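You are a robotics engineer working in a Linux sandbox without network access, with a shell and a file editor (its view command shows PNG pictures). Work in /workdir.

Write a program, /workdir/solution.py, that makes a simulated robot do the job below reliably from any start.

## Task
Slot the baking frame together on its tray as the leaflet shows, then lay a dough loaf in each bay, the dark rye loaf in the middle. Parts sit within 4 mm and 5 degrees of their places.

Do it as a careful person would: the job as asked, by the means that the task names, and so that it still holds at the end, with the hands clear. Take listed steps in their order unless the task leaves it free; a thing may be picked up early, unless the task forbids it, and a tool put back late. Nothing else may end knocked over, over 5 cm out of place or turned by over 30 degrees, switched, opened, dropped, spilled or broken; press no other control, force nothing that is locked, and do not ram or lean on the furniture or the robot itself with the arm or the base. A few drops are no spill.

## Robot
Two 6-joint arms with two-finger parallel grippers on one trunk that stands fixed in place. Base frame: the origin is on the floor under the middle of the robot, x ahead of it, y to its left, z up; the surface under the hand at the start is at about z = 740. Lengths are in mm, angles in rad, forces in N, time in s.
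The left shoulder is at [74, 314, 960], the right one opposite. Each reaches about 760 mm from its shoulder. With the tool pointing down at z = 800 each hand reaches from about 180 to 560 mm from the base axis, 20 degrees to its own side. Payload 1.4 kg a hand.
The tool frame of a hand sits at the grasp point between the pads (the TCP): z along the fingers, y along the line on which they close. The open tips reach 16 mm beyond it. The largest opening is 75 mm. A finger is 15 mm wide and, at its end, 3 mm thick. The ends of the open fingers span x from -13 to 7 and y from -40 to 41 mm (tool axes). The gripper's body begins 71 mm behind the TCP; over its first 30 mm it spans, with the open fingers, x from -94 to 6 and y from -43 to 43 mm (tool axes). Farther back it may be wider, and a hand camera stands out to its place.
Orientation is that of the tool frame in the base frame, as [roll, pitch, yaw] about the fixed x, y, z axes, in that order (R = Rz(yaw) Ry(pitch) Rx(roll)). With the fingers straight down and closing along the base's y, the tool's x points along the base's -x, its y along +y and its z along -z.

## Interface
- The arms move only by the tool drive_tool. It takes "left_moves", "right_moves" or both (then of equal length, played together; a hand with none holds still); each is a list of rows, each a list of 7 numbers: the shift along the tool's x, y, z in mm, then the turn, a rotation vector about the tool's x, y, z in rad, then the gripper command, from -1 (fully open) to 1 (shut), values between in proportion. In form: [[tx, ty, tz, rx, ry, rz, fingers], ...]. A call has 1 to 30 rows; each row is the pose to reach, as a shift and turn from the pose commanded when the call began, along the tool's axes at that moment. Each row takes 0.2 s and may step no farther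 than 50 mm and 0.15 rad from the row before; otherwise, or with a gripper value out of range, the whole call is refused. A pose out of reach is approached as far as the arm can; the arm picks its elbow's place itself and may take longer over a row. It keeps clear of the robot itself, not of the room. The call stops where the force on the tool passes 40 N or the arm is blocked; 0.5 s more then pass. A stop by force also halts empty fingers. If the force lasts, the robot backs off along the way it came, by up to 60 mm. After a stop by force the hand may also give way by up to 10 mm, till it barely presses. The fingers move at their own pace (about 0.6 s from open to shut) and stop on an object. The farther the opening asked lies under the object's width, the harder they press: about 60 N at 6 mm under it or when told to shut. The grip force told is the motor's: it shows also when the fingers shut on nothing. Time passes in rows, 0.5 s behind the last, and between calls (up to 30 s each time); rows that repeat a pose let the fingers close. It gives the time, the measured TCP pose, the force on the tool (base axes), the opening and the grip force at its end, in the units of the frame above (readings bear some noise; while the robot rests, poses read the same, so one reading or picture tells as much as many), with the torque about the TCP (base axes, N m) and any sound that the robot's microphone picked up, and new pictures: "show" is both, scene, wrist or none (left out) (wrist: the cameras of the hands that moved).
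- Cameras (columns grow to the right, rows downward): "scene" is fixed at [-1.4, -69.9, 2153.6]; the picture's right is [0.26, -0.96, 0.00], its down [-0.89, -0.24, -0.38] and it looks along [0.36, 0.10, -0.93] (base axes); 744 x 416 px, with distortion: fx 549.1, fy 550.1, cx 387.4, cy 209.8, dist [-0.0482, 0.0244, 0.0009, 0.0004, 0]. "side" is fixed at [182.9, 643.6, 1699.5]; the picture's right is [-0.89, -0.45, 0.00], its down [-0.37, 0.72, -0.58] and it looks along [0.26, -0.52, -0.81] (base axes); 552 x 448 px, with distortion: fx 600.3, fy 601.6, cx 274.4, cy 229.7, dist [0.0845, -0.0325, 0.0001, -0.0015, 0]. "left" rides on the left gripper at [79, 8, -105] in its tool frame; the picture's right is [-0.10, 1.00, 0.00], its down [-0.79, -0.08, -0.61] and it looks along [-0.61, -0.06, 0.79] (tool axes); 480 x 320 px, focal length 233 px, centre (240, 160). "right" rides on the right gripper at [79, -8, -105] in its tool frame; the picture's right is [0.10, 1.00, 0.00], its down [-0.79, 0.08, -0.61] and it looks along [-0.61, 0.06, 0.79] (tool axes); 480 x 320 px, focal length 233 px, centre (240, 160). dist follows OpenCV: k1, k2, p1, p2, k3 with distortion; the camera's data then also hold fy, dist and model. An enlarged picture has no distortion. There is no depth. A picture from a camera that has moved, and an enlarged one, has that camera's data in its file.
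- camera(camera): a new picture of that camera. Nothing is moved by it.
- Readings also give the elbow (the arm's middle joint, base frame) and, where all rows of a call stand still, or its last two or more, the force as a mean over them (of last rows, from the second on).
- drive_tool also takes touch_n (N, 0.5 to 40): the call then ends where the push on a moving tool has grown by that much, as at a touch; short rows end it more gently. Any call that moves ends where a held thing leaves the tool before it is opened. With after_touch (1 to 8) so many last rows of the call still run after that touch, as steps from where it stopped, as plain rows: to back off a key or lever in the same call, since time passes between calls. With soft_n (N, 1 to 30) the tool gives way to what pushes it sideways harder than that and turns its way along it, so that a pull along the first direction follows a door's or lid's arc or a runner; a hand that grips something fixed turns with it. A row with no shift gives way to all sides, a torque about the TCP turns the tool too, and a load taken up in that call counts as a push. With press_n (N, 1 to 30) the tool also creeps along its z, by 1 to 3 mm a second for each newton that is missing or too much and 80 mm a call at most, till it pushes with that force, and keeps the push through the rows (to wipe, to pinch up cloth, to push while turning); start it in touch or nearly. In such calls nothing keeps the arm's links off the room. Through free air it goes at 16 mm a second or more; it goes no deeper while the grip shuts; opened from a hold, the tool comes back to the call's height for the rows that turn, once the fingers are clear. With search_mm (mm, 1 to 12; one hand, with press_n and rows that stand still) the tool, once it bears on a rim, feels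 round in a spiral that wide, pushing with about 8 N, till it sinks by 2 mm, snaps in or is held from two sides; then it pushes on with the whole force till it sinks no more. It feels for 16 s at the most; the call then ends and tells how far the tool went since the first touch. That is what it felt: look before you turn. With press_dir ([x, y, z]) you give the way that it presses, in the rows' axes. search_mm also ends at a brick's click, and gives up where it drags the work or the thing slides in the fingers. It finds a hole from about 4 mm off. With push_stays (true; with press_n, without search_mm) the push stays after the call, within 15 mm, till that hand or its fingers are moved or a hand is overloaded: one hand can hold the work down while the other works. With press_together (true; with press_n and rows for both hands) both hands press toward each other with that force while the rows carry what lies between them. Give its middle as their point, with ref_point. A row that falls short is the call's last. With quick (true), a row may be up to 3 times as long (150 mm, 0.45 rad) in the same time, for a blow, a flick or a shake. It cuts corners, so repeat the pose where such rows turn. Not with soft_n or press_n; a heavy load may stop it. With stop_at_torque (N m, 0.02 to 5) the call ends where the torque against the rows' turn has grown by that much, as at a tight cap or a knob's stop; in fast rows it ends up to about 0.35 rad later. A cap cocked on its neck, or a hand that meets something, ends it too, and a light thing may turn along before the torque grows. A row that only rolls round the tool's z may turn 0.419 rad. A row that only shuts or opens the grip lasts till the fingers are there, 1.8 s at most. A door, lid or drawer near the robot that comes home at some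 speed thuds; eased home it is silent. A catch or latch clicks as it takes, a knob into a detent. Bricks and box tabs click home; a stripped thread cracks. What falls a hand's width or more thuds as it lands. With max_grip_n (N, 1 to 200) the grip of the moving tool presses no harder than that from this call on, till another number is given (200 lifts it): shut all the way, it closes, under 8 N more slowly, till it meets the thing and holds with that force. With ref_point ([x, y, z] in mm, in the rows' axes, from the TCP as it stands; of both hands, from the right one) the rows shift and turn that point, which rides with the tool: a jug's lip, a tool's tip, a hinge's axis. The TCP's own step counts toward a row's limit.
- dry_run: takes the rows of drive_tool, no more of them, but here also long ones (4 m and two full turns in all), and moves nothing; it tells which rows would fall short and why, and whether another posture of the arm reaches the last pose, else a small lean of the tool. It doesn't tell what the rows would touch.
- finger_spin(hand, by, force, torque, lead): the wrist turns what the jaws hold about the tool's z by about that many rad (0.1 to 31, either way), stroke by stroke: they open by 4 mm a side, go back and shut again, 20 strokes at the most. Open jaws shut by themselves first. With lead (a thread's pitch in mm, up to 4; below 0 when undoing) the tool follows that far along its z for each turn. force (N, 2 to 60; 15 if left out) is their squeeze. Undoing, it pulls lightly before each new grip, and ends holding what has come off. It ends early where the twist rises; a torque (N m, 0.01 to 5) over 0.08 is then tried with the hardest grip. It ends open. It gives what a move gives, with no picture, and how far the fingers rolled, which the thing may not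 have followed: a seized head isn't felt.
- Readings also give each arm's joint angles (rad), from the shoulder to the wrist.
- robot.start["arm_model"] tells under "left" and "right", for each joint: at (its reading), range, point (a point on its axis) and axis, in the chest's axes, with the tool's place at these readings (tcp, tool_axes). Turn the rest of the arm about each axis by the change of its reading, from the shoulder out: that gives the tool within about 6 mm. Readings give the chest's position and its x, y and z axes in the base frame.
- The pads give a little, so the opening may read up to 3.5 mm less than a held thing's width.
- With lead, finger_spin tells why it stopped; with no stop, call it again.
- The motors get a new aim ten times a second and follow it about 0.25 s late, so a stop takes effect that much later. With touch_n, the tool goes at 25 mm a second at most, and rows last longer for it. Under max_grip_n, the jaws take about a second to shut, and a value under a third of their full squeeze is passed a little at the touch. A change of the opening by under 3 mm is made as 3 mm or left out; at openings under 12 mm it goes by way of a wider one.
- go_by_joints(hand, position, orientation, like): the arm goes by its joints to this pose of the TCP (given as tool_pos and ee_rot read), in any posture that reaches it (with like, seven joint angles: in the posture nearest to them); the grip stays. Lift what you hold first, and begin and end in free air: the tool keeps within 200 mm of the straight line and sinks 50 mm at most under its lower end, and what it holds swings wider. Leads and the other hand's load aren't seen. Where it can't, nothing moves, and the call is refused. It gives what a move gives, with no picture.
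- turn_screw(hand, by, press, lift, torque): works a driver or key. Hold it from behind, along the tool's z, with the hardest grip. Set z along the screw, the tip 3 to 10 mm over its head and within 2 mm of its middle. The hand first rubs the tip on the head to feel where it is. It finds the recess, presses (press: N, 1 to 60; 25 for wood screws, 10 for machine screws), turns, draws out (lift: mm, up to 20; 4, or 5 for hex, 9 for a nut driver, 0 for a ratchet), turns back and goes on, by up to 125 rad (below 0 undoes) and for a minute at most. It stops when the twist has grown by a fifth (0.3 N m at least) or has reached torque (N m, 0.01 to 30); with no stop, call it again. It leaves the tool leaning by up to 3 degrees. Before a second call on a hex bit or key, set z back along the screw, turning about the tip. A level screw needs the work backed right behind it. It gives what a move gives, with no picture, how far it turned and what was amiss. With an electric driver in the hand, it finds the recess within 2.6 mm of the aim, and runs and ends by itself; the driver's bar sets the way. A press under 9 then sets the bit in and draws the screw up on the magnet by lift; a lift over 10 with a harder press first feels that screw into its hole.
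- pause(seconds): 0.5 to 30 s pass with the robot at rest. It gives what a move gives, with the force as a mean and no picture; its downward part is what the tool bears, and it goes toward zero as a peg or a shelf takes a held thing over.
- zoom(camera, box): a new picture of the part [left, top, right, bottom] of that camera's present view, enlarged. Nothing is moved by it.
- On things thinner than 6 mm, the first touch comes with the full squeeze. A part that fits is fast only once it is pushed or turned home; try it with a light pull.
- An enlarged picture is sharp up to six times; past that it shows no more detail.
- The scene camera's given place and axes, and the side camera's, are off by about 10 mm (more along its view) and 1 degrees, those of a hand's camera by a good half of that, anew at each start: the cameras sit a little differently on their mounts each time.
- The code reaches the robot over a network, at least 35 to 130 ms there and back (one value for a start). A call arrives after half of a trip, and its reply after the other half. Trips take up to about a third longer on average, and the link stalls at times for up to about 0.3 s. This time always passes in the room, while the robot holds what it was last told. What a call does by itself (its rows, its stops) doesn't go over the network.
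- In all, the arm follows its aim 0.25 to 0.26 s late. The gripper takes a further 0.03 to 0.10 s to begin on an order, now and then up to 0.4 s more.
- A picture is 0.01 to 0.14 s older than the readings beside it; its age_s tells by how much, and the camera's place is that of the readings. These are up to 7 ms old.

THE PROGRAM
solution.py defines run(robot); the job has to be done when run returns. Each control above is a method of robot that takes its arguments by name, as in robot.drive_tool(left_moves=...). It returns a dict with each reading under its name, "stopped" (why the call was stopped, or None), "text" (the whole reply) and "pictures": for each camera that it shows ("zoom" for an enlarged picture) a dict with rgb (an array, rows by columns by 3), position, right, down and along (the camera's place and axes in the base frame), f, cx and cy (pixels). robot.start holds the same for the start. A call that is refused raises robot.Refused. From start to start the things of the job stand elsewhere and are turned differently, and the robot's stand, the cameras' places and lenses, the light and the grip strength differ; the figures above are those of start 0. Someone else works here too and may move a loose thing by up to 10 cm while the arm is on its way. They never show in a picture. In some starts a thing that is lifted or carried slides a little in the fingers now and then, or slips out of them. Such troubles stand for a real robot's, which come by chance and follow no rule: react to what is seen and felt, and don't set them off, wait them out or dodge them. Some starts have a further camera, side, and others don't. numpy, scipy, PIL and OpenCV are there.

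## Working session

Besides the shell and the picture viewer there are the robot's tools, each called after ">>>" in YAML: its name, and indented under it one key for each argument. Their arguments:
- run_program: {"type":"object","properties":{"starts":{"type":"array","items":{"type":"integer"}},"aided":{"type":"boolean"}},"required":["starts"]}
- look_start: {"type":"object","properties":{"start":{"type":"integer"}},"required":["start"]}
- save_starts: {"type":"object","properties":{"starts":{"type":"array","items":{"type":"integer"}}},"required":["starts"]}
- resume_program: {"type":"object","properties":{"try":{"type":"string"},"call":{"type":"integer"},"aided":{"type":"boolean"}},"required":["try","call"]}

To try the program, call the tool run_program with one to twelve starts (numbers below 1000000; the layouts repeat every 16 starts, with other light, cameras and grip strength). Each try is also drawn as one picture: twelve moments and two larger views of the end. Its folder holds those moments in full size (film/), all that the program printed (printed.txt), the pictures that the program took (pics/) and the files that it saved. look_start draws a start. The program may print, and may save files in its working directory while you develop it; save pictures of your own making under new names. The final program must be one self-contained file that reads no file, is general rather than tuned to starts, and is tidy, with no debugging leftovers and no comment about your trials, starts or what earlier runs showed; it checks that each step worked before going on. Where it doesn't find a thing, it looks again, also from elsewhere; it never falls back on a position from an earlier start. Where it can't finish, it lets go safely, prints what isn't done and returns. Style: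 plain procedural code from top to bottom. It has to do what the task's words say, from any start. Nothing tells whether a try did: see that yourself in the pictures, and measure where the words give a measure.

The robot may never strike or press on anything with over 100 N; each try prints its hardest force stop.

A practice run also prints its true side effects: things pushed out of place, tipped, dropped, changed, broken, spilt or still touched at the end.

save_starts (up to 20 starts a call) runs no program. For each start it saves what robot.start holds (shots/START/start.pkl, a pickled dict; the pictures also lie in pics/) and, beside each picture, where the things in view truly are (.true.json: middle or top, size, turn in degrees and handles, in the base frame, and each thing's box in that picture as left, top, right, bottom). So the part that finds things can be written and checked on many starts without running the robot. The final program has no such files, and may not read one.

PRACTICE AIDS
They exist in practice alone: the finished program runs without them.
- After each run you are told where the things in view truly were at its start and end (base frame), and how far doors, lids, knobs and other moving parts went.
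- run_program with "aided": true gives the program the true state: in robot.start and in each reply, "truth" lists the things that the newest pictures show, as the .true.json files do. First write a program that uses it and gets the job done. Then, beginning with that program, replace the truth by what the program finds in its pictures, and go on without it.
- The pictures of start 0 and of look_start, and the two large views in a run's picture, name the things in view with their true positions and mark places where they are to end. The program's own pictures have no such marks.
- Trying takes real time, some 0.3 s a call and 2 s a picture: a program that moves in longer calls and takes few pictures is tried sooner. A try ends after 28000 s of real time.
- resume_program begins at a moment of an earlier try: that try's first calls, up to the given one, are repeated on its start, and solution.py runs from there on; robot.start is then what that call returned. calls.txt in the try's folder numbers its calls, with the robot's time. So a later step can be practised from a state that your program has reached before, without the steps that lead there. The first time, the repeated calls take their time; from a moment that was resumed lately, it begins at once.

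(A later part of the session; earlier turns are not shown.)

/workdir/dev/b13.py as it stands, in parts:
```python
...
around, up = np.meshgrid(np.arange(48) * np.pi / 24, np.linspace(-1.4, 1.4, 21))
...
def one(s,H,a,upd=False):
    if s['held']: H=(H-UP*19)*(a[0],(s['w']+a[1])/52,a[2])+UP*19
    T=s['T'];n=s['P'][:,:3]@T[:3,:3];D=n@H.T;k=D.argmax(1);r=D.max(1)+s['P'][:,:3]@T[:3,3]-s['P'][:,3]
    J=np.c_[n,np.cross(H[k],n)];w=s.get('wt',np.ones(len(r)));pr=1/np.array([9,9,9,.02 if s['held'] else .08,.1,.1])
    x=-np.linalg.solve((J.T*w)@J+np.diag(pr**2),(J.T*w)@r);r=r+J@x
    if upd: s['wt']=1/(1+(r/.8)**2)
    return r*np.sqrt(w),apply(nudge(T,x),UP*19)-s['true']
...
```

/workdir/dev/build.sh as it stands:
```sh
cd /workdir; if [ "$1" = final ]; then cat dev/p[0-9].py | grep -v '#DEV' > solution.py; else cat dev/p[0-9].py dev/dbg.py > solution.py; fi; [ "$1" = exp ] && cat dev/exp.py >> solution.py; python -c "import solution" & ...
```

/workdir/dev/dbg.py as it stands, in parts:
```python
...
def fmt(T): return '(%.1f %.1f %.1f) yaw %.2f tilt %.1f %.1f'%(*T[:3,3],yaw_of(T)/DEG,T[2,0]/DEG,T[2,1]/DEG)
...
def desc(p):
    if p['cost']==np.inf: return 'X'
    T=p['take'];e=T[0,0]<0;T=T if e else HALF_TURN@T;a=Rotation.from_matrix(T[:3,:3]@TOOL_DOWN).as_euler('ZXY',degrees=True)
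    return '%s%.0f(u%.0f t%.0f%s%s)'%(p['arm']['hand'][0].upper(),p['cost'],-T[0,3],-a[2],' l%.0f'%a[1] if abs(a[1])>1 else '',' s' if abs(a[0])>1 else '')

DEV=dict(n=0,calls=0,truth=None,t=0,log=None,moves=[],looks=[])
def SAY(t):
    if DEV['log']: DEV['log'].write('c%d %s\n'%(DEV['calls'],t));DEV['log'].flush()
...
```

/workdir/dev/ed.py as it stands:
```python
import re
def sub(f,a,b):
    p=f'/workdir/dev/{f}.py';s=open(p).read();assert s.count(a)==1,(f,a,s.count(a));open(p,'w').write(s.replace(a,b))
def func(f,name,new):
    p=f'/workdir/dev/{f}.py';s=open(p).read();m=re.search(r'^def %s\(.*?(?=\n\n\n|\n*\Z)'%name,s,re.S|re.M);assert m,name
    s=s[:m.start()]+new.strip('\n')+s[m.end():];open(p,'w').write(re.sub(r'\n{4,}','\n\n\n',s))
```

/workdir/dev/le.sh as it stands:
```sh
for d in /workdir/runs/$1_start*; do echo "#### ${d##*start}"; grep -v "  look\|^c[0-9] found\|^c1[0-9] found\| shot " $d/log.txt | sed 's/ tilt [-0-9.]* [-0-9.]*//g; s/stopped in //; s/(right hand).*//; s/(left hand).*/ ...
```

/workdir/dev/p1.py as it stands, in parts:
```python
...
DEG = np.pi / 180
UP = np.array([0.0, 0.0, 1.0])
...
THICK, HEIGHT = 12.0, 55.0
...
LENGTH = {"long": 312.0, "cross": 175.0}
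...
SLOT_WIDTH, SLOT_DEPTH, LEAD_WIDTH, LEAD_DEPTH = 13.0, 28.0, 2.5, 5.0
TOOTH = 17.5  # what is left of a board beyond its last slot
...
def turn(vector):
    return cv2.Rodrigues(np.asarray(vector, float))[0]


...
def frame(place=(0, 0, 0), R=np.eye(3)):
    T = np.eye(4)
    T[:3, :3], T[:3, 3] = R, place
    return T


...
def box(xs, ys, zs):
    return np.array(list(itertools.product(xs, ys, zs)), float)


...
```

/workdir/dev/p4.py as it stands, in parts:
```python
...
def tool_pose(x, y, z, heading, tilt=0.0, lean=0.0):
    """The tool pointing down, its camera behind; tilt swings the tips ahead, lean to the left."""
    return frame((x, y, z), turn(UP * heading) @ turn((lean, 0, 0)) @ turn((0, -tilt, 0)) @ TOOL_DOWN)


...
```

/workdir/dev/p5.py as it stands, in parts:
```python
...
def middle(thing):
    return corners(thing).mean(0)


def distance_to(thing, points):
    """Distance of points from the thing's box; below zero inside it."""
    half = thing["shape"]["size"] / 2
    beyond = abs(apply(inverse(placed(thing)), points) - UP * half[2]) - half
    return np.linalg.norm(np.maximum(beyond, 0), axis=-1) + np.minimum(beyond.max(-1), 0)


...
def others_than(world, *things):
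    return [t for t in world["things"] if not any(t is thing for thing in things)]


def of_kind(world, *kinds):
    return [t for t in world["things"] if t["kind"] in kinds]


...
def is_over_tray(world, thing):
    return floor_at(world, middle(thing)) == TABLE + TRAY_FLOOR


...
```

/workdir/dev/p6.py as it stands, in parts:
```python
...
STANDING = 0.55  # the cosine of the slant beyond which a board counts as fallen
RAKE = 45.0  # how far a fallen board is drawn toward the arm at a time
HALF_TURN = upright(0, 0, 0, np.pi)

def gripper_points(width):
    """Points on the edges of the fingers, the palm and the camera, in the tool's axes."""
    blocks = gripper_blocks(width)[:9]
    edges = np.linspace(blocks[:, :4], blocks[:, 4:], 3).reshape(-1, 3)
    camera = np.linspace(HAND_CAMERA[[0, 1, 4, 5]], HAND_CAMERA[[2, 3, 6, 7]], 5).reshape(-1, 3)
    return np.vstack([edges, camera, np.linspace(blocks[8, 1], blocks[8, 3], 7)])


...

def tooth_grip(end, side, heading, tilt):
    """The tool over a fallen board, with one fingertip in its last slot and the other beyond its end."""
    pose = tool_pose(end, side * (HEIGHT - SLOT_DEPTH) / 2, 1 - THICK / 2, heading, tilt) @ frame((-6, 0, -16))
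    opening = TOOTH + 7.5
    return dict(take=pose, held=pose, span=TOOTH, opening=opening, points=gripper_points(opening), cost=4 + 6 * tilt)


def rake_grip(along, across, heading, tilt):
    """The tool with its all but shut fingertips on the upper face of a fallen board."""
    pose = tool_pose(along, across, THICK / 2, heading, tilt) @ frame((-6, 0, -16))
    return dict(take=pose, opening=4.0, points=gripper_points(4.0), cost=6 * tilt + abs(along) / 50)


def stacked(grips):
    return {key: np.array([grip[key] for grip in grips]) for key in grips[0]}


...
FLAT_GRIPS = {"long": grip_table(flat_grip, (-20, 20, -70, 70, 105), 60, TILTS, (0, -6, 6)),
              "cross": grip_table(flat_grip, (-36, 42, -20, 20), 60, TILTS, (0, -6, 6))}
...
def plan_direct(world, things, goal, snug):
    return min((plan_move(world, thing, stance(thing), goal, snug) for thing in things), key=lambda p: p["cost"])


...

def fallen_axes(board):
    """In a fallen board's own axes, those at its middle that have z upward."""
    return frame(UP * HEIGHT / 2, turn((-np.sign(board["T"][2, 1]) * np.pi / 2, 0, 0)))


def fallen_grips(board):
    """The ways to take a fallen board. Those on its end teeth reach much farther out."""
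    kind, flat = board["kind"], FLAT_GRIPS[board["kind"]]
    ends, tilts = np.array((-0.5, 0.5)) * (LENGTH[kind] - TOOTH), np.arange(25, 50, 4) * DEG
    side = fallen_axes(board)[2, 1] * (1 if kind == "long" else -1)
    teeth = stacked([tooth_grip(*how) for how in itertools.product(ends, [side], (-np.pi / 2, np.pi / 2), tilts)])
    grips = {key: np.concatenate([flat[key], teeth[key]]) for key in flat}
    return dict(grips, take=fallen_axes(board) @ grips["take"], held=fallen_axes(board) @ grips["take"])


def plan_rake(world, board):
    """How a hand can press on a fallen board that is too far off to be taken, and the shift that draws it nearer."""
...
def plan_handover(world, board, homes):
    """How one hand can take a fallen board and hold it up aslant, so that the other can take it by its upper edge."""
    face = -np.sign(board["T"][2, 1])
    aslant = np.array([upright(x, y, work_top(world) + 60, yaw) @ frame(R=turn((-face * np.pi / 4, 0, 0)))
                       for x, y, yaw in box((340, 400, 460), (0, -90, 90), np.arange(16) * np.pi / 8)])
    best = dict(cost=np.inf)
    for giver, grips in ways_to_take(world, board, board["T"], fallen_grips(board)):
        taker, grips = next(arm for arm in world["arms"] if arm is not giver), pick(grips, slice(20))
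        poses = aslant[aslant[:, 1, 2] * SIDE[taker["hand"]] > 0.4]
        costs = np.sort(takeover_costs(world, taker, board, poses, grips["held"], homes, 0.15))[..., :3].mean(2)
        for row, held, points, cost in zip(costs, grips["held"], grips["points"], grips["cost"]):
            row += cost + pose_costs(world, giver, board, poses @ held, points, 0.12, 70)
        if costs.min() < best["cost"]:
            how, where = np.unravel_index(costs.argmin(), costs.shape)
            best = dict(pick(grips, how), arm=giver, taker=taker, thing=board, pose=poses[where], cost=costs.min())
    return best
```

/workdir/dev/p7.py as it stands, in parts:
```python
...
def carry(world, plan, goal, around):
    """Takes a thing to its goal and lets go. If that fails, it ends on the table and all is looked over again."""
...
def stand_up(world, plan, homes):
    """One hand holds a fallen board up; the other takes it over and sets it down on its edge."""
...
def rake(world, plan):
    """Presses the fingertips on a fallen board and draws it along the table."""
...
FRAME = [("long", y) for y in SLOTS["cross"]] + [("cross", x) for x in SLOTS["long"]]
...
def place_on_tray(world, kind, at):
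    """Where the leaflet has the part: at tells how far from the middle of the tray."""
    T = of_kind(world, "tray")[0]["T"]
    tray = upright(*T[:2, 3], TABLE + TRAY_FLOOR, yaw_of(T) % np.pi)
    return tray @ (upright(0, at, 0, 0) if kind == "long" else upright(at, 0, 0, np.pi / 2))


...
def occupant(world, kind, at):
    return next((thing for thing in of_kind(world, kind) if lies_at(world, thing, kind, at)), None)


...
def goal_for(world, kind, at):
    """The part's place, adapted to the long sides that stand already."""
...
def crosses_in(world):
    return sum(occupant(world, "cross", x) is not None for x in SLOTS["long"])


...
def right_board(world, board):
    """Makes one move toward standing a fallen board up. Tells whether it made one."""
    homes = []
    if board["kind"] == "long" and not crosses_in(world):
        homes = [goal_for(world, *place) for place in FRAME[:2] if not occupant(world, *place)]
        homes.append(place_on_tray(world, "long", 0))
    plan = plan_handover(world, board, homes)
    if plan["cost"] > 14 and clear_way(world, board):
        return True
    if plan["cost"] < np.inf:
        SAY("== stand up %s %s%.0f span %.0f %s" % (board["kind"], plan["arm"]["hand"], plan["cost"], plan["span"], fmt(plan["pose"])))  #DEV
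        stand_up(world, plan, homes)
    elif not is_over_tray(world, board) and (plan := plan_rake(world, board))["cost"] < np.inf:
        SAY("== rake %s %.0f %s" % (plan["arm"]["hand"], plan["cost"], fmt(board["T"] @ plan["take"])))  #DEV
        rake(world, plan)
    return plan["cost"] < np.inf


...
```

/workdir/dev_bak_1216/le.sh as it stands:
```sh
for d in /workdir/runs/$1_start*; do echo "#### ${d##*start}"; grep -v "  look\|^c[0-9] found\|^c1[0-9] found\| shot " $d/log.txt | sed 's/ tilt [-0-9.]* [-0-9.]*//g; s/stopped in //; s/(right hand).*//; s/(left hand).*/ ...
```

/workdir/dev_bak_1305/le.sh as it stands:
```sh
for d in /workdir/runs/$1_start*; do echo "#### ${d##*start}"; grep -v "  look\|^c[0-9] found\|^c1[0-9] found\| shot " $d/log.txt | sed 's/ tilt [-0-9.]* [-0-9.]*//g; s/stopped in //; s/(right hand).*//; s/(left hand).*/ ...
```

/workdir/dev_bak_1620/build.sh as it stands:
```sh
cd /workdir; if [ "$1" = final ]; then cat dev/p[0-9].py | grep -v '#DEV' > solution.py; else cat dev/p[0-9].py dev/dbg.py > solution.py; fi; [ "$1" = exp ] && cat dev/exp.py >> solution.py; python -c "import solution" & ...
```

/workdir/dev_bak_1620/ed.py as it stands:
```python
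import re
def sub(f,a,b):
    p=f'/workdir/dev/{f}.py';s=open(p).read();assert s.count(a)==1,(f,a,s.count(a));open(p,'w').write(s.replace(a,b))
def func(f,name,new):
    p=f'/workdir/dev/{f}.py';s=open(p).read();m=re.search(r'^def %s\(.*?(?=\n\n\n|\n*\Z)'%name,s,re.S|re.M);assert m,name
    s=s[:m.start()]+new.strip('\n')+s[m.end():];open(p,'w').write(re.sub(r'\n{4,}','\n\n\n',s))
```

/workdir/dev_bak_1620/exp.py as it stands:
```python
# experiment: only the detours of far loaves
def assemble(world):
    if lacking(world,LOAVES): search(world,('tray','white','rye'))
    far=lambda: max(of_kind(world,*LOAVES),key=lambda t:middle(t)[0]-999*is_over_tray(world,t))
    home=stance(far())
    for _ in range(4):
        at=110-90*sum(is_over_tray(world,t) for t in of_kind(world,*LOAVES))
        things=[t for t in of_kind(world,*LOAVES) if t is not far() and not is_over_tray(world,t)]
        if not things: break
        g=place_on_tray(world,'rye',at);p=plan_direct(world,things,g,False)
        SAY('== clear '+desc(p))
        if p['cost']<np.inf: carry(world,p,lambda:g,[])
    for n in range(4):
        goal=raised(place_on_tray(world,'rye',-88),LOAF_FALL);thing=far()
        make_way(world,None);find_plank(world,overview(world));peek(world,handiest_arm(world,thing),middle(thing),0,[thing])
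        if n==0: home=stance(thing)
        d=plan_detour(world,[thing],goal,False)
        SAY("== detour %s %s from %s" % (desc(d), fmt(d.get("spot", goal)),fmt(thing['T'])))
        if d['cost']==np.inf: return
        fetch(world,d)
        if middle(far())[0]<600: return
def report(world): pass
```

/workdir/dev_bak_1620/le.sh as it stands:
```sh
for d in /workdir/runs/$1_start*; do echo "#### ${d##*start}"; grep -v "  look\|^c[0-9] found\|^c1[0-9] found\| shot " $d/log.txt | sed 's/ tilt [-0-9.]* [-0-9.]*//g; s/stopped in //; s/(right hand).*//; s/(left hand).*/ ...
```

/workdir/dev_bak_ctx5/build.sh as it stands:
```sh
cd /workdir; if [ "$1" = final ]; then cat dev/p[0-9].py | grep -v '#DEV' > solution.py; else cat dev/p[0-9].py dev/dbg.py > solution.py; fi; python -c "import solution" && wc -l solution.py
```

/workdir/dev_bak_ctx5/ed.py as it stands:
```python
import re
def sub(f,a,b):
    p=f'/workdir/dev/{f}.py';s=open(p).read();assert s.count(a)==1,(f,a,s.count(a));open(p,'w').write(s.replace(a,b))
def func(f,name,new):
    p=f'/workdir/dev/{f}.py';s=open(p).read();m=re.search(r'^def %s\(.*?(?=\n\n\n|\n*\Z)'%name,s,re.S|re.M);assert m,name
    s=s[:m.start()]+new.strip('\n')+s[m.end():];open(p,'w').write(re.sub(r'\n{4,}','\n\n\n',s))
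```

```bash
cd /workdir; sh dev/le.sh 070 'TOPPLE\|stand\|rake\|clear\|EXP\|###' 380 | sed 's/z7[0-9][0-9] miss [^;]*;//g'; python - <<'E'
import pickle,numpy as np,cv2,os,glob
np.set_printoptions(suppress=True,precision=1,linewidth=200)
M,L=pickle.load(open('runs/070_start162/log.pkl','rb'))
c0=int([l for l in open('runs/070_start162/log.txt') if '== rake' in l][0].split()[0][1:])
for m in M:
    if c0+4<=m['c']<=c0+16: print(m['c'],m['h'],m['T'][:3,3],m['T'][:3,2].round(2)*100,np.array(m['f']),np.degrees(m['cmd']-m['q']))
E
grep -m2 press runs/070_start162/calls.txt | cut -c1-300
```

```text
#### 160
== 74 TOPPLE BL8(u-20 t-8 l-30)(652.0 84.6 740.0) y92.5;found long 0.9 0.9 (648.4 89.8 746.1) y85.7;examined long 755/773 (648.5 89.6 746.2) y85.8;now (515.0 13.7 744.0) y84.5 (648.5 89.6 746.2) y85.8
== 96 clear R2(u20 t24);gm 1.7;in hand [-2.8 0.2 -1.8 | -0.2 -0.0 0.2] w11.5 f60.2;left at [2.1 0.7 -0.0 | -0.0 0.0 0.1]
== 137 stand up long right11 span 18 (340.0 0.0 859.0) y180.0;gm 1.7;took span 18 True w16.8;takeover 0.7;L1(u-0 t16);gm 0.5;set aside 6.1 (452.4 19.4 744.0) y84.7;in hand [-0.2 -0.3 0.2 | 0.0 -0.0 -0.0] w11.5 f60.2;SEARCH
== 196 long -63.5 R2(u20 t24);gm 0.6;in hand [-4.8 0.2 -3.7 | -0.3 0.6 0.1] w11.5 f59.9;left at [2.6 0.4 -0.0 | -0.0 0.0 -0.0];EXP B True;FINAL l(4.5 0.7 0.1) l(2.7 0.5 0.2) c(inf inf inf) c(inf inf inf) c(inf inf inf) c(inf inf inf) w(inf inf 
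#### 162
== 74 TOPPLE BR12(u-20 t-0 l36)(661.3 -32.1 740.0) y103.1;found long 0.9 0.9 (666.7 -30.3 746.3) y101.6;examined long 790/816 (665.8 -30.0 746.0) y101.7;now (491.3 19.7 744.0) y93.3 (665.8 -30.0 746.0) y101.7
== 96 clear L2(u20 t24);gm 1.3;in hand [-0.5 -0.2 0.6 | -0.0 0.2 0.5] w11.6 f52.1;left at [-0.3 0.8 0.0 | 0.0 0.0 0.1]
== 134 rake right 7 (683.4 -97.5 766.3) y-153.4;gm 1.0;STOPPED row 25 ;raked (700.7 -93.1 789.5) y-145.3;examined long 794/817 (665.9 -30.0 746.3) y101.8
== 167 rake right 7 (682.3 -97.6 766.9) y-153.3;gm 0.8;raked (693.0 -93.5 783.6) y-144.6;examined long 788/817 (666.0 -30.1 746.4) y101.8
== 200 rake right 7 (682.4 -97.7 767.1) y-153.3;gm 1.9;raked (692.8 -94.9 785.3) y-146.7;examined long 783/816 (666.2 -30.2 746.4) y101.9
== 232 rake right 8 (682.7 -97.7 767.0) y-153.2;gm 1.3;STOPPED row 25 ;raked (698.0 -93.1 789.3) y-144.2;examined long 793/815 (666.6 -30.0 746.2) y102.0
== 262 rake right 8 (683.2 -97.5 766.9) y-153.1;gm 1.3;STOPPED row 25 ;raked (700.3 -92.3 788.8) y-145.5;examined long 784/816 (666.7 -30.0 746.3) y102.0
== 292 rake right 8 (683.4 -97.5 767.0) y-153.1;gm 1.0;STOPPED row 25 ;raked (698.4 -93.0 790.0) y-144.6;examined long 788/815 (666.9 -29.9 746.2) y102.0;EXP B False;FINAL l(inf inf inf) l(-0.3 1.1 0.0) c(inf inf inf) c(inf inf inf) c(inf inf inf) c(inf inf inf) w(inf inf inf) r(inf inf inf) w(inf inf inf);
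#### 169
== 77 TOPPLE BL21(u-20 t-8 l-42)(696.5 86.2 740.0) y88.3;found long 0.8 0.9 (700.1 82.5 745.4) y95.0;examined long 655/682 (699.8 82.4 745.6) y94.9;now (546.9 58.5 744.0) y79.2 (699.8 82.4 745.6) y94.9
== 101 clear L4(u-0 t-8 l-12);gm 1.7;in hand [-0.7 -0.1 0.8 | -0.3 2.1 0.1] w11.6 f57.8;left at [-0.1 -0.8 0.0 | 0.0 0.0 -0.4]
== 141 rake left 10 (692.0 196.5 766.1) y170.4;gm 1.5;STOPPED row 25 ;raked (697.1 196.9 792.7) y170.9;examined long 663/689 (699.8 82.3 745.1) y94.9
== 173 rake left 15 (691.9 196.4 765.7) y170.0;gm 2.1;STOPPED row 25 ;raked (693.9 196.7 793.0) y170.3;examined long 660/686 (699.8 82.3 745.3) y94.9
== 209 rake left 14 (691.8 196.4 765.8) y170.0;gm 1.6;STOPPED row 25 ;raked (695.1 194.7 791.1) y170.7;examined long 649/685 (699.9 82.3 745.2) y94.9
== 243 rake left 13 (692.1 196.4 765.8) y170.0;gm 0.9;STOPPED row 25 ;raked (694.2 194.9 791.1) y169.6;examined long 662/685 (700.0 82.3 745.1) y94.9
== 277 rake left 15 (692.1 196.4 765.7) y169.9;gm 1.3;STOPPED row 25 ;raked (695.7 192.3 791.0) y170.9;examined long 659/683 (700.0 82.3 745.2) y94.9
== 310 rake left 15 (692.1 196.4 765.7) y170.0;gm 2.0;STOPPED row 25 ;raked (696.6 196.3 790.7) y170.4;examined long 666/686 (700.2 82.4 745.0) y94.8;EXP B False;FINAL l(inf inf inf) l(-0.8 -1.0 -0.4) c(inf inf inf) c(inf inf inf) c(inf inf inf) c(inf inf inf) w(inf inf inf) r(inf inf inf) w(inf inf inf);
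#### 172
== 73 TOPPLE BR9(u-0 t-0 l36)(679.6 -105.5 740.0) y89.5;found long 0.8 0.9 (682.4 -107.0 748.3) y92.0;examined long 727/744 (683.3 -107.3 745.3) y92.3;now (528.4 -104.0 744.0) y83.0 (683.3 -107.3 745.3) y92.3
== 96 stand up long right14 span 18 (340.0 90.0 859.0) y180.0;gm 1.1;took span 18 True w16.7;takeover 1.0;L1(u20 t16);gm 0.9;set aside 6.5 (402.8 -88.1 744.0) y83.0;in hand [0.8 0.1 -0.5 | 0.3 0.5 -0.1] w11.6 f53.4;SEARCH;EXP B True;FINAL l(-0.8 1.0 0.2) l(-1.5 -0.8 0.0) c(inf inf inf) c(inf inf inf) c(inf inf inf) c(inf inf inf) w(inf inf inf) r(inf inf inf) w(inf inf inf);
138 right [ 684.6 -100.2  847.1] [ 70.  34. -63.] [-14.7  -4.2   0. ] [ 0.3  1.2 -0.2  0.3  0.8  0.7]
142 right [682.9 -97.2 780.2] [ 70.  35. -62.] [-0.3 -0.3  2.8] [ 0.2  1.6  0.5 -0.9  0.8  0.6]
144 right [682.6 -98.3 767.3] [ 70.  35. -62.] [-9.1 -2.5  4.1] [ 0.   1.5 -0.5 -1.3  0.8 -0.4]
146 right [700.7 -93.1 789.5] [ 84.  40. -36.] [2.8 0.2 0.5] [  0.2   5.1 -16.6  28.9   0.6  -0.3]
146 left [170.4 540.5 971.4] [   0.   -0. -100.] [-0.7  0.5 -0.7] [ 0.3  0.6 -0.6  0.4  0.5  0.6]
146 right [700.7 -93.1 789.5] [ 84.  40. -36.] [2.8 0.2 0.5] [  0.2   5.1 -16.6  28.9   0.6  -0.3]
150 right [700.8 -95.4 885.8] [ 84.  39. -37.] [-0.6  0.7 -3.7] [-0.2 -2.2 -0.9  0.5  0.1 -0. ]
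```

```bash
cd /workdir; python - <<'E'
exec(open('dev/ed.py').read())
func('p6','plan_rake','');func('p6','rake_grip','');func('p7','rake','')
sub('p6','RAKE = 45.0  # how far a fallen board is drawn toward the arm at a time\n','')
func('p6','tooth_grip','''
def tooth_grip(end, side, heading, tilt, skew):
    """The tool over a fallen board, with one fingertip in its last slot and the other beyond its end."""
    tips = (end, side * (HEIGHT - SLOT_DEPTH) / 2, 1 - THICK / 2)
    take, held = (tool_pose(*tips, heading + angle, tilt) @ frame((-6, 0, -16)) for angle in (skew, 0))
    opening, cost = TOOTH + 8.5, 4 + 6 * tilt + 20 * abs(skew)
    return dict(take=take, held=held, span=TOOTH, opening=opening, points=gripper_points(opening), cost=cost)
''')
func('p6','fallen_axes','')
func('p6','fallen_grips','''
def fallen_grips(board, face):
    """The ways to take a board that has fallen on that face. Those on its end teeth reach much farther out."""
    kind, flat = board["kind"], FLAT_GRIPS[board["kind"]]
    side = face if kind == "long" else -face
    teeth = stacked([tooth_grip(end * (LENGTH[kind] - TOOTH), side, *angles) for end in (-0.5, 0.5)
                     for angles in box((-90, 90), range(25, 50, 4), (0, -10, 10)) * DEG])
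    grips = {key: np.concatenate([flat[key], teeth[key]]) for key in flat}
    lying = frame(UP * HEIGHT / 2, turn((face * np.pi / 2, 0, 0)))
    return dict(grips, take=lying @ grips["take"], held=lying @ grips["held"])
''')
sub('p6','fallen_grips(board)):','fallen_grips(board, face)):')
sub('p7','''    elif not is_over_tray(world, board) and (plan := plan_rake(world, board))["cost"] < np.inf:
        SAY("== rake %s %.0f %s" % (plan["arm"]["hand"], plan["cost"], fmt(board["T"] @ plan["take"])))  #DEV
        rake(world, plan)
''','')
E
grep -n "SLOT_WIDTH\b" dev/p1.py | head -2; sh dev/build.sh; cat > /tmp/h7.py <<'E'
import sys;sys.path.insert(0,'/workdir/dev')
from h1 import *
for s in (162,169):
    w=pickle.load(open(sorted(glob.glob('/workdir/runs/068_start%d/w*.pkl'%s))[0],'rb'))
    far=[t for t in of_kind(w,'long') if abs(t['T'][2,2])<.5][0];T=far['T'];o=occupant(w,*FRAME[0])
    for at in (0,1):
      o['T']=place_on_tray(w,*FRAME[at]);r=''
      for dx in range(-30,31,5):
        far['T']=frame((dx,0,0))@T
        q=plan_handover(w,far,[place_on_tray(w,*FRAME[1-at]),place_on_tray(w,'long',0)])
        r+=' %d:%.0f'%(middle(far)[0],q['cost'])
      print(s,at,r)
E
python /tmp/h7.py
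```

```text
26:SLOT_WIDTH, SLOT_DEPTH, LEAD_WIDTH, LEAD_DEPTH = 13.0, 28.0, 2.5, 5.0
123:    half, w, t = LENGTH[kind] / 2, SLOT_WIDTH / 2, THICK / 2
2507 solution.py
162 0  662:15 667:16 672:17 677:14 682:12 687:14 692:16 697:17 702:inf 707:inf 712:inf 717:inf 722:inf
162 1  662:10 667:11 672:12 677:15 682:13 687:14 692:16 697:17 702:inf 707:inf 712:inf 717:inf 722:inf
169 0  691:16 696:16 701:17 706:20 711:22 716:inf 721:inf 726:inf 731:inf 736:inf 741:inf 746:inf 751:inf
169 1  691:16 696:19 701:20 706:21 711:25 716:inf 721:inf 726:inf 731:inf 736:inf 741:inf 746:inf 751:inf
```

```bash
cd /workdir; python - <<'E'
exec(open('dev/ed.py').read())
func('p7','clear_way','''
def homes_for(world, board):
    """The poses on the tray at which a board that is being stood up can be set down."""
    if board["kind"] != "long" or crosses_in(world):
        return []
    vacant = [goal_for(world, *place) for place in FRAME[:2] if not occupant(world, *place)]
    return vacant + [place_on_tray(world, "long", 0)]


def clear_way(world, board, cost):
    """Moves a long side over to the other place if that eases standing the board up. Tells whether it did try."""
    near, far = sorted(FRAME[:2], key=lambda place: distance_to(board, place_on_tray(world, *place)[:3, 3]))
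    other, goal = occupant(world, *near), place_on_tray(world, *far)
    if not other or occupant(world, *far) or crosses_in(world):
        return False
    cleared = dict(world, things=others_than(world, other) + [dict(other, T=goal)])
    plan = plan_direct(world, [other], goal, False)
    if plan["cost"] == np.inf or plan_handover(cleared, board, homes_for(cleared, board))["cost"] + 2 >= cost:
        return False
    SAY("== clear " + desc(plan))  #DEV
    carry(world, plan, lambda: place_on_tray(world, *far), of_kind(world, "tray"))
    return True
''')
func('p7','right_board','''
def right_board(world, board):
    """Makes one move toward standing a fallen board up. Tells whether it made one."""
    plan = plan_handover(world, board, homes_for(world, board))
    if clear_way(world, board, plan["cost"]):
        return True
    if plan["cost"] < np.inf:
        SAY("== stand up %s %s%.0f span %.0f %s" % (board["kind"], plan["arm"]["hand"], plan["cost"], plan["span"], fmt(plan["pose"])))  #DEV
        stand_up(world, plan, homes_for(world, board))
    return plan["cost"] < np.inf
''')
E
sh dev/build.sh exp
```

```text
2553 solution.py
```

>>> run_program:
  starts: [162,176,182,178]
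  aided: true

```text
start 162: the program ran to its end; ended at 319 s after 157 calls; force stops 0; side effects: none; picture: runs/071_start162/film.png
truly, at the start (base frame, mm): frame baking tray middle [434.0, 6.0, 748.0], turned -87.0 degrees; long frame side middle [586.0, -40.0, 767.0], turned -96.0 degrees; long frame side middle [665.0, -44.0, 767.0], turned -77.0 degrees; frame cross board middle [525.0, 231.0, 767.0], turned -11.0 degrees; frame cross board middle [493.0, 283.0, 767.0], turned 6.0 degrees; frame cross board middle [489.0, 346.0, 767.0], turned -7.0 degrees; frame cross board middle [490.0, 427.0, 767.0], turned -22.0 degrees; rye dough loaf middle [411.0, -290.0, 771.0], turned 58.0 degrees; white dough loaf middle [530.0, -312.0, 771.0], turned -92.0 degrees; white dough loaf middle [712.0, -313.0, 759.0], turned 133.0 degrees; floured loaf board middle [530.0, -312.0, 746.0], turned -87.0 degrees
truly, at the end (base frame, mm): frame baking tray middle [434.0, 6.0, 748.0], turned -87.0 degrees; long frame side middle [496.0, 10.0, 771.0], turned -87.0 degrees; long frame side middle [369.0, 3.0, 771.0], turned -87.0 degrees; frame cross board middle [525.0, 231.0, 767.0], turned -11.0 degrees; frame cross board middle [493.0, 283.0, 767.0], turned 6.0 degrees; frame cross board middle [489.0, 346.0, 767.0], turned -7.0 degrees; frame cross board middle [490.0, 427.0, 767.0], turned -22.0 degrees; rye dough loaf middle [411.0, -290.0, 771.0], turned 58.0 degrees; white dough loaf middle [530.0, -312.0, 771.0], turned -92.0 degrees; white dough loaf middle [712.0, -313.0, 759.0], turned 133.0 degrees
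Not in place: the cross board -132 mm from the tray's middle; the cross board -44 mm from the tray's middle; the cross board +44 mm from the tray's middle; the cross board +132 mm from the tray's middle; the white loaf +88 mm from the tray's middle; the rye loaf +0 mm from the tray's middle; the white loaf -88 mm from the tray's middle.
calls 157 real 339

start 176: the program ran to its end; ended at 330 s after 157 calls; force stops 0; side effects: none; picture: runs/071_start176/film.png
truly, at the start (base frame, mm): frame baking tray middle [451.0, 9.0, 748.0], turned -95.0 degrees; long frame side middle [605.0, 35.0, 767.0], turned -92.0 degrees; long frame side middle [651.0, 74.0, 767.0], turned -88.0 degrees; frame cross board middle [465.0, 236.0, 767.0], turned 2.0 degrees; frame cross board middle [426.0, 304.0, 767.0], turned 0.0 degrees; frame cross board middle [476.0, 346.0, 767.0], turned 4.0 degrees; frame cross board middle [486.0, 422.0, 767.0], turned 18.0 degrees; rye dough loaf middle [386.0, -242.0, 771.0], turned -83.0 degrees; white dough loaf middle [543.0, -290.0, 771.0], turned 139.0 degrees; white dough loaf middle [703.0, -278.0, 759.0], turned 150.0 degrees; floured loaf board middle [515.0, -283.0, 746.0], turned -86.0 degrees
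truly, at the end (base frame, mm): frame baking tray middle [451.0, 9.0, 748.0], turned -95.0 degrees; long frame side middle [514.0, 3.0, 771.0], turned -95.0 degrees; long frame side middle [387.0, 14.0, 771.0], turned -95.0 degrees; frame cross board middle [465.0, 236.0, 767.0], turned 2.0 degrees; frame cross board middle [426.0, 304.0, 767.0], turned 0.0 degrees; frame cross board middle [476.0, 346.0, 767.0], turned 4.0 degrees; frame cross board middle [486.0, 422.0, 767.0], turned 18.0 degrees; rye dough loaf middle [386.0, -242.0, 771.0], turned -83.0 degrees; white dough loaf middle [543.0, -290.0, 771.0], turned 139.0 degrees; white dough loaf middle [703.0, -278.0, 759.0], turned 150.0 degrees
Not in place: the cross board -132 mm from the tray's middle; the cross board -44 mm from the tray's middle; the cross board +44 mm from the tray's middle; the cross board +132 mm from the tray's middle; the white loaf +88 mm from the tray's middle; the rye loaf +0 mm from the tray's middle; the white loaf -88 mm from the tray's middle.
calls 157 real 344

start 182: the program ran to its end; ended at 427 s after 234 calls; force stops 0; side effects: none; picture: runs/071_start182/film.png
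truly, at the start (base frame, mm): frame baking tray middle [464.0, -71.0, 748.0], turned -90.0 degrees; long frame side middle [609.0, -122.0, 767.0], turned -92.0 degrees; long frame side middle [647.0, -77.0, 767.0], turned -91.0 degrees; frame cross board middle [428.0, 139.0, 767.0], turned 1.0 degrees; frame cross board middle [537.0, 195.0, 767.0], turned 1.0 degrees; frame cross board middle [544.0, 252.0, 767.0], turned 5.0 degrees; frame cross board middle [533.0, 313.0, 767.0], turned 13.0 degrees; rye dough loaf middle [354.0, -498.0, 771.0], turned 105.0 degrees; white dough loaf middle [469.0, -428.0, 771.0], turned -77.0 degrees; white dough loaf middle [635.0, -387.0, 759.0], turned -76.0 degrees; floured loaf board middle [469.0, -428.0, 746.0], turned -72.0 degrees
truly, at the end (base frame, mm): frame baking tray middle [464.0, -71.0, 748.0], turned -90.0 degrees; long frame side middle [401.0, -72.0, 771.0], turned -90.0 degrees; long frame side middle [527.0, -71.0, 771.0], turned -90.0 degrees; frame cross board middle [428.0, 139.0, 767.0], turned 1.0 degrees; frame cross board middle [537.0, 195.0, 767.0], turned 1.0 degrees; frame cross board middle [544.0, 252.0, 767.0], turned 5.0 degrees; frame cross board middle [533.0, 313.0, 767.0], turned 13.0 degrees; rye dough loaf middle [354.0, -498.0, 771.0], turned 105.0 degrees; white dough loaf middle [469.0, -428.0, 771.0], turned -77.0 degrees; white dough loaf middle [635.0, -387.0, 759.0], turned -76.0 degrees; floured loaf board middle [469.0, -428.0, 746.0], turned -72.0 degrees
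Not in place: the cross board -132 mm from the tray's middle; the cross board -44 mm from the tray's middle; the cross board +44 mm from the tray's middle; the cross board +132 mm from the tray's middle; the white loaf +88 mm from the tray's middle; the rye loaf +0 mm from the tray's middle; the white loaf -88 mm from the tray's middle.
calls 234 real 433

start 178: the program ran to its end; ended at 370 s after 188 calls; force stops 0; side effects: none; picture: runs/071_start178/film.png
truly, at the start (base frame, mm): frame baking tray middle [434.0, 6.0, 748.0], turned -87.0 degrees; long frame side middle [586.0, -40.0, 767.0], turned -96.0 degrees; long frame side middle [665.0, -44.0, 767.0], turned -77.0 degrees; frame cross board middle [525.0, 231.0, 767.0], turned -11.0 degrees; frame cross board middle [493.0, 283.0, 767.0], turned 6.0 degrees; frame cross board middle [489.0, 346.0, 767.0], turned -7.0 degrees; frame cross board middle [490.0, 427.0, 767.0], turned -22.0 degrees; rye dough loaf middle [411.0, -290.0, 771.0], turned 58.0 degrees; white dough loaf middle [530.0, -312.0, 771.0], turned -92.0 degrees; white dough loaf middle [712.0, -313.0, 759.0], turned 133.0 degrees; floured loaf board middle [530.0, -312.0, 746.0], turned -87.0 degrees
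truly, at the end (base frame, mm): frame baking tray middle [434.0, 6.0, 748.0], turned -87.0 degrees; long frame side middle [496.0, 9.0, 771.0], turned -87.0 degrees; long frame side middle [370.0, 3.0, 771.0], turned -87.0 degrees; frame cross board middle [525.0, 231.0, 767.0], turned -11.0 degrees; frame cross board middle [493.0, 283.0, 767.0], turned 6.0 degrees; frame cross board middle [489.0, 346.0, 767.0], turned -7.0 degrees; frame cross board middle [490.0, 427.0, 767.0], turned -22.0 degrees; rye dough loaf middle [411.0, -290.0, 771.0], turned 58.0 degrees; white dough loaf middle [530.0, -312.0, 771.0], turned -92.0 degrees; white dough loaf middle [712.0, -313.0, 759.0], turned 133.0 degrees
Not in place: the cross board -132 mm from the tray's middle; the cross board -44 mm from the tray's middle; the cross board +44 mm from the tray's middle; the cross board +132 mm from the tray's middle; the white loaf +88 mm from the tray's middle; the rye loaf +0 mm from the tray's middle; the white loaf -88 mm from the tray's middle.
calls 188 real 374
```

```bash
cd /workdir; sh dev/le.sh 071 'TOPPLE\|stand\|rake\|clear\|EXP\|###' 300 | sed 's/z7[0-9][0-9] miss [^;]*;//g'; rm -rf dev_bak_2030; cp -r dev dev_bak_2030
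```

```text
#### 162
== 72 TOPPLE BR12(u-20 t-0 l36)(661.4 -31.8 740.0) y103.1;found long 0.9 0.9 (666.8 -30.4 746.8) y101.6;examined long 786/815 (665.9 -29.9 746.0) y101.7;now (490.6 20.2 744.0) y93.3 (665.9 -29.9 746.0) y101.7
== 94 stand up long left16 span 18 (400.0 0.0 859.0) y0.0;gm 2.2;took span 18 True w16.7;takeover 0.0;R0(u-0 t-0);gm 0.9;set aside 5.6 (364.2 12.6 744.0) y93.3;in hand [-0.3 0.1 0.1 | 0.2 -0.3 -0.3] w11.6 f52.4;SEARCH;EXP B True;FINAL l(0.8 0.6 0.0) l(-0.8 1.0 0.3) c(inf inf inf) c(inf inf inf) c(in
#### 176
== 74 TOPPLE BL8(u-20 t-8 l-30)(650.4 77.4 740.0) y94.1;found long 0.9 0.9 (654.4 82.0 745.2) y87.4;examined long 759/778 (654.1 80.3 746.9) y87.4;now (515.7 2.9 744.0) y86.5 (654.1 80.3 746.9) y87.4
== 96 stand up long right11 span 18 (460.0 0.0 859.0) y180.0;gm 1.8;took span 18 True w16.7;takeover 0.2;L0(u-0 t8);gm 1.0;set aside 5.9 (389.0 10.8 744.0) y86.4;in hand [2.6 0.1 -1.8 | 0.2 -1.0 0.2] w11.6 f60.2;SEARCH;EXP B True;FINAL l(0.7 0.5 0.2) l(0.2 1.4 -0.0) c(inf inf inf) c(inf inf inf) c(i
#### 178
== 71 TOPPLE BR12(u-20 t-0 l36)(652.7 -44.5 740.0) y103.0;found long 0.8 0.9 (657.7 -41.6 745.9) y101.0;examined long 727/761 (657.5 -41.8 745.9) y101.0;now (483.5 7.7 744.0) y92.9 (657.5 -41.8 745.9) y101.0
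== 93 stand up long left16 span 18 (400.0 0.0 859.0) y0.0;gm 2.5;took span 18 True w16.7;takeover 0.0;R0(u-0 t-0);gm 1.1;set aside 4.3 (480.0 -200.0 740.0) y0.0;in hand [1.2 0.0 -1.0 | 0.2 0.1 0.4] w11.7 f52.1;SEARCH
== 156 long 63.5 R4(u-0 t8);gm 1.8;in hand [-1.3 -0.1 -11.2 | 0.2 -0.2 0.4] w11.7 f52.1;left at [-0.8 0.0 0.0 | 0.0 -0.0 0.0];EXP B True;FINAL l(-0.5 0.5 -0.3) l(-0.7 0.3 -0.1) c(inf inf inf) c(inf inf inf) c(inf
#### 182
== 80 TOPPLE BR8(u-0 t-8 l30)(648.4 -90.7 740.0) y88.5;found long 0.9 0.9 (643.1 -97.7 747.0) y96.9;examined long 817/845 (643.1 -97.4 745.9) y96.9;now (528.6 -83.2 744.0) y90.1 (643.1 -97.4 745.9) y96.9
== 102 clear R2(u-20 t-16);gm 1.6;in hand [0.9 -0.0 1.7 | 0.0 -0.7 -0.1] w11.8 f52.7;left at [-0.4 0.1 0.0 | 0.0 0.0 0.1]
== 143 stand up long right11 span 18 (340.0 0.0 859.0) y180.0;gm 1.8;took span 18 True w16.9;takeover 0.7;L1(u-0 t16);gm 1.2;set aside 7.8 (330.0 -140.0 740.0) y90.0;in hand [0.1 0.2 -2.8 | 0.1 0.0 -0.2] w11.6 f52.8;SEARCH
== 204 long -63.5 R1(u-20 t-16);gm 1.4;in hand [-0.9 -0.1 -1.8 | -0.2 3.4 0.1] w11.8 f53.6;left at [0.5 -0.1 0.0 | -0.0 0.0 0.0];EXP B True;FINAL l(0.7 -0.1 0.1) l(-0.2 0.1 0.2) c(inf inf inf) c(inf inf inf) c(inf
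```

```bash
cd /workdir; cat dev/exp_drop.py; echo ------; head -c 1500 dev/exp_flip.py; echo
```

```text
# experiment: things are let go on purpose to practise the recoveries
_put=put
def put(world,arm,goal,around):
    t=arm['held'];k=t['kind'];n=DEV.setdefault('cnt',{});
    if around:
        n[k]=n.get(k,0)+1
        rng=np.random.default_rng(int(abs(goal()[0,3])*10))
        if (k,n[k]) in (('long',1),('cross',2),('white',1),('rye',1)):
            pose=goal()@upright(*rng.normal(size=2)*((14,8) if is_loaf(t) else (10,14)),0,rng.normal()*.12)@frame(R=turn((0 if is_loaf(t) else rng.choice([-.25,.25]),0,0)))@inverse(t['T'])
            travel(world,arm,pose);SAY('LET FALL');set_fingers(world,arm,70);set_fingers(world,arm,0)
            return False
    return _put(world,arm,goal,around)
------
# experiment: flip loaves and flip them back
def assemble(world):
    for kind in LOAVES:
        t=of_kind(world,kind)[0];examine(world,t)
        p=plan_turn(world,t);SAY('== FLIP '+desc(p))
        if p['cost']==np.inf: continue
        turn_over(world,p)
        for _ in range(2):
            if any(l['overturned'] for l in of_kind(world,kind)): bring(world,kind,88.0*(kind=='white'))
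```

```bash
cd /workdir; cp dev/exp.py dev/exp_topple.py; cp dev/exp_drop.py dev/exp.py; sh dev/build.sh exp
```

```text
2526 solution.py
```

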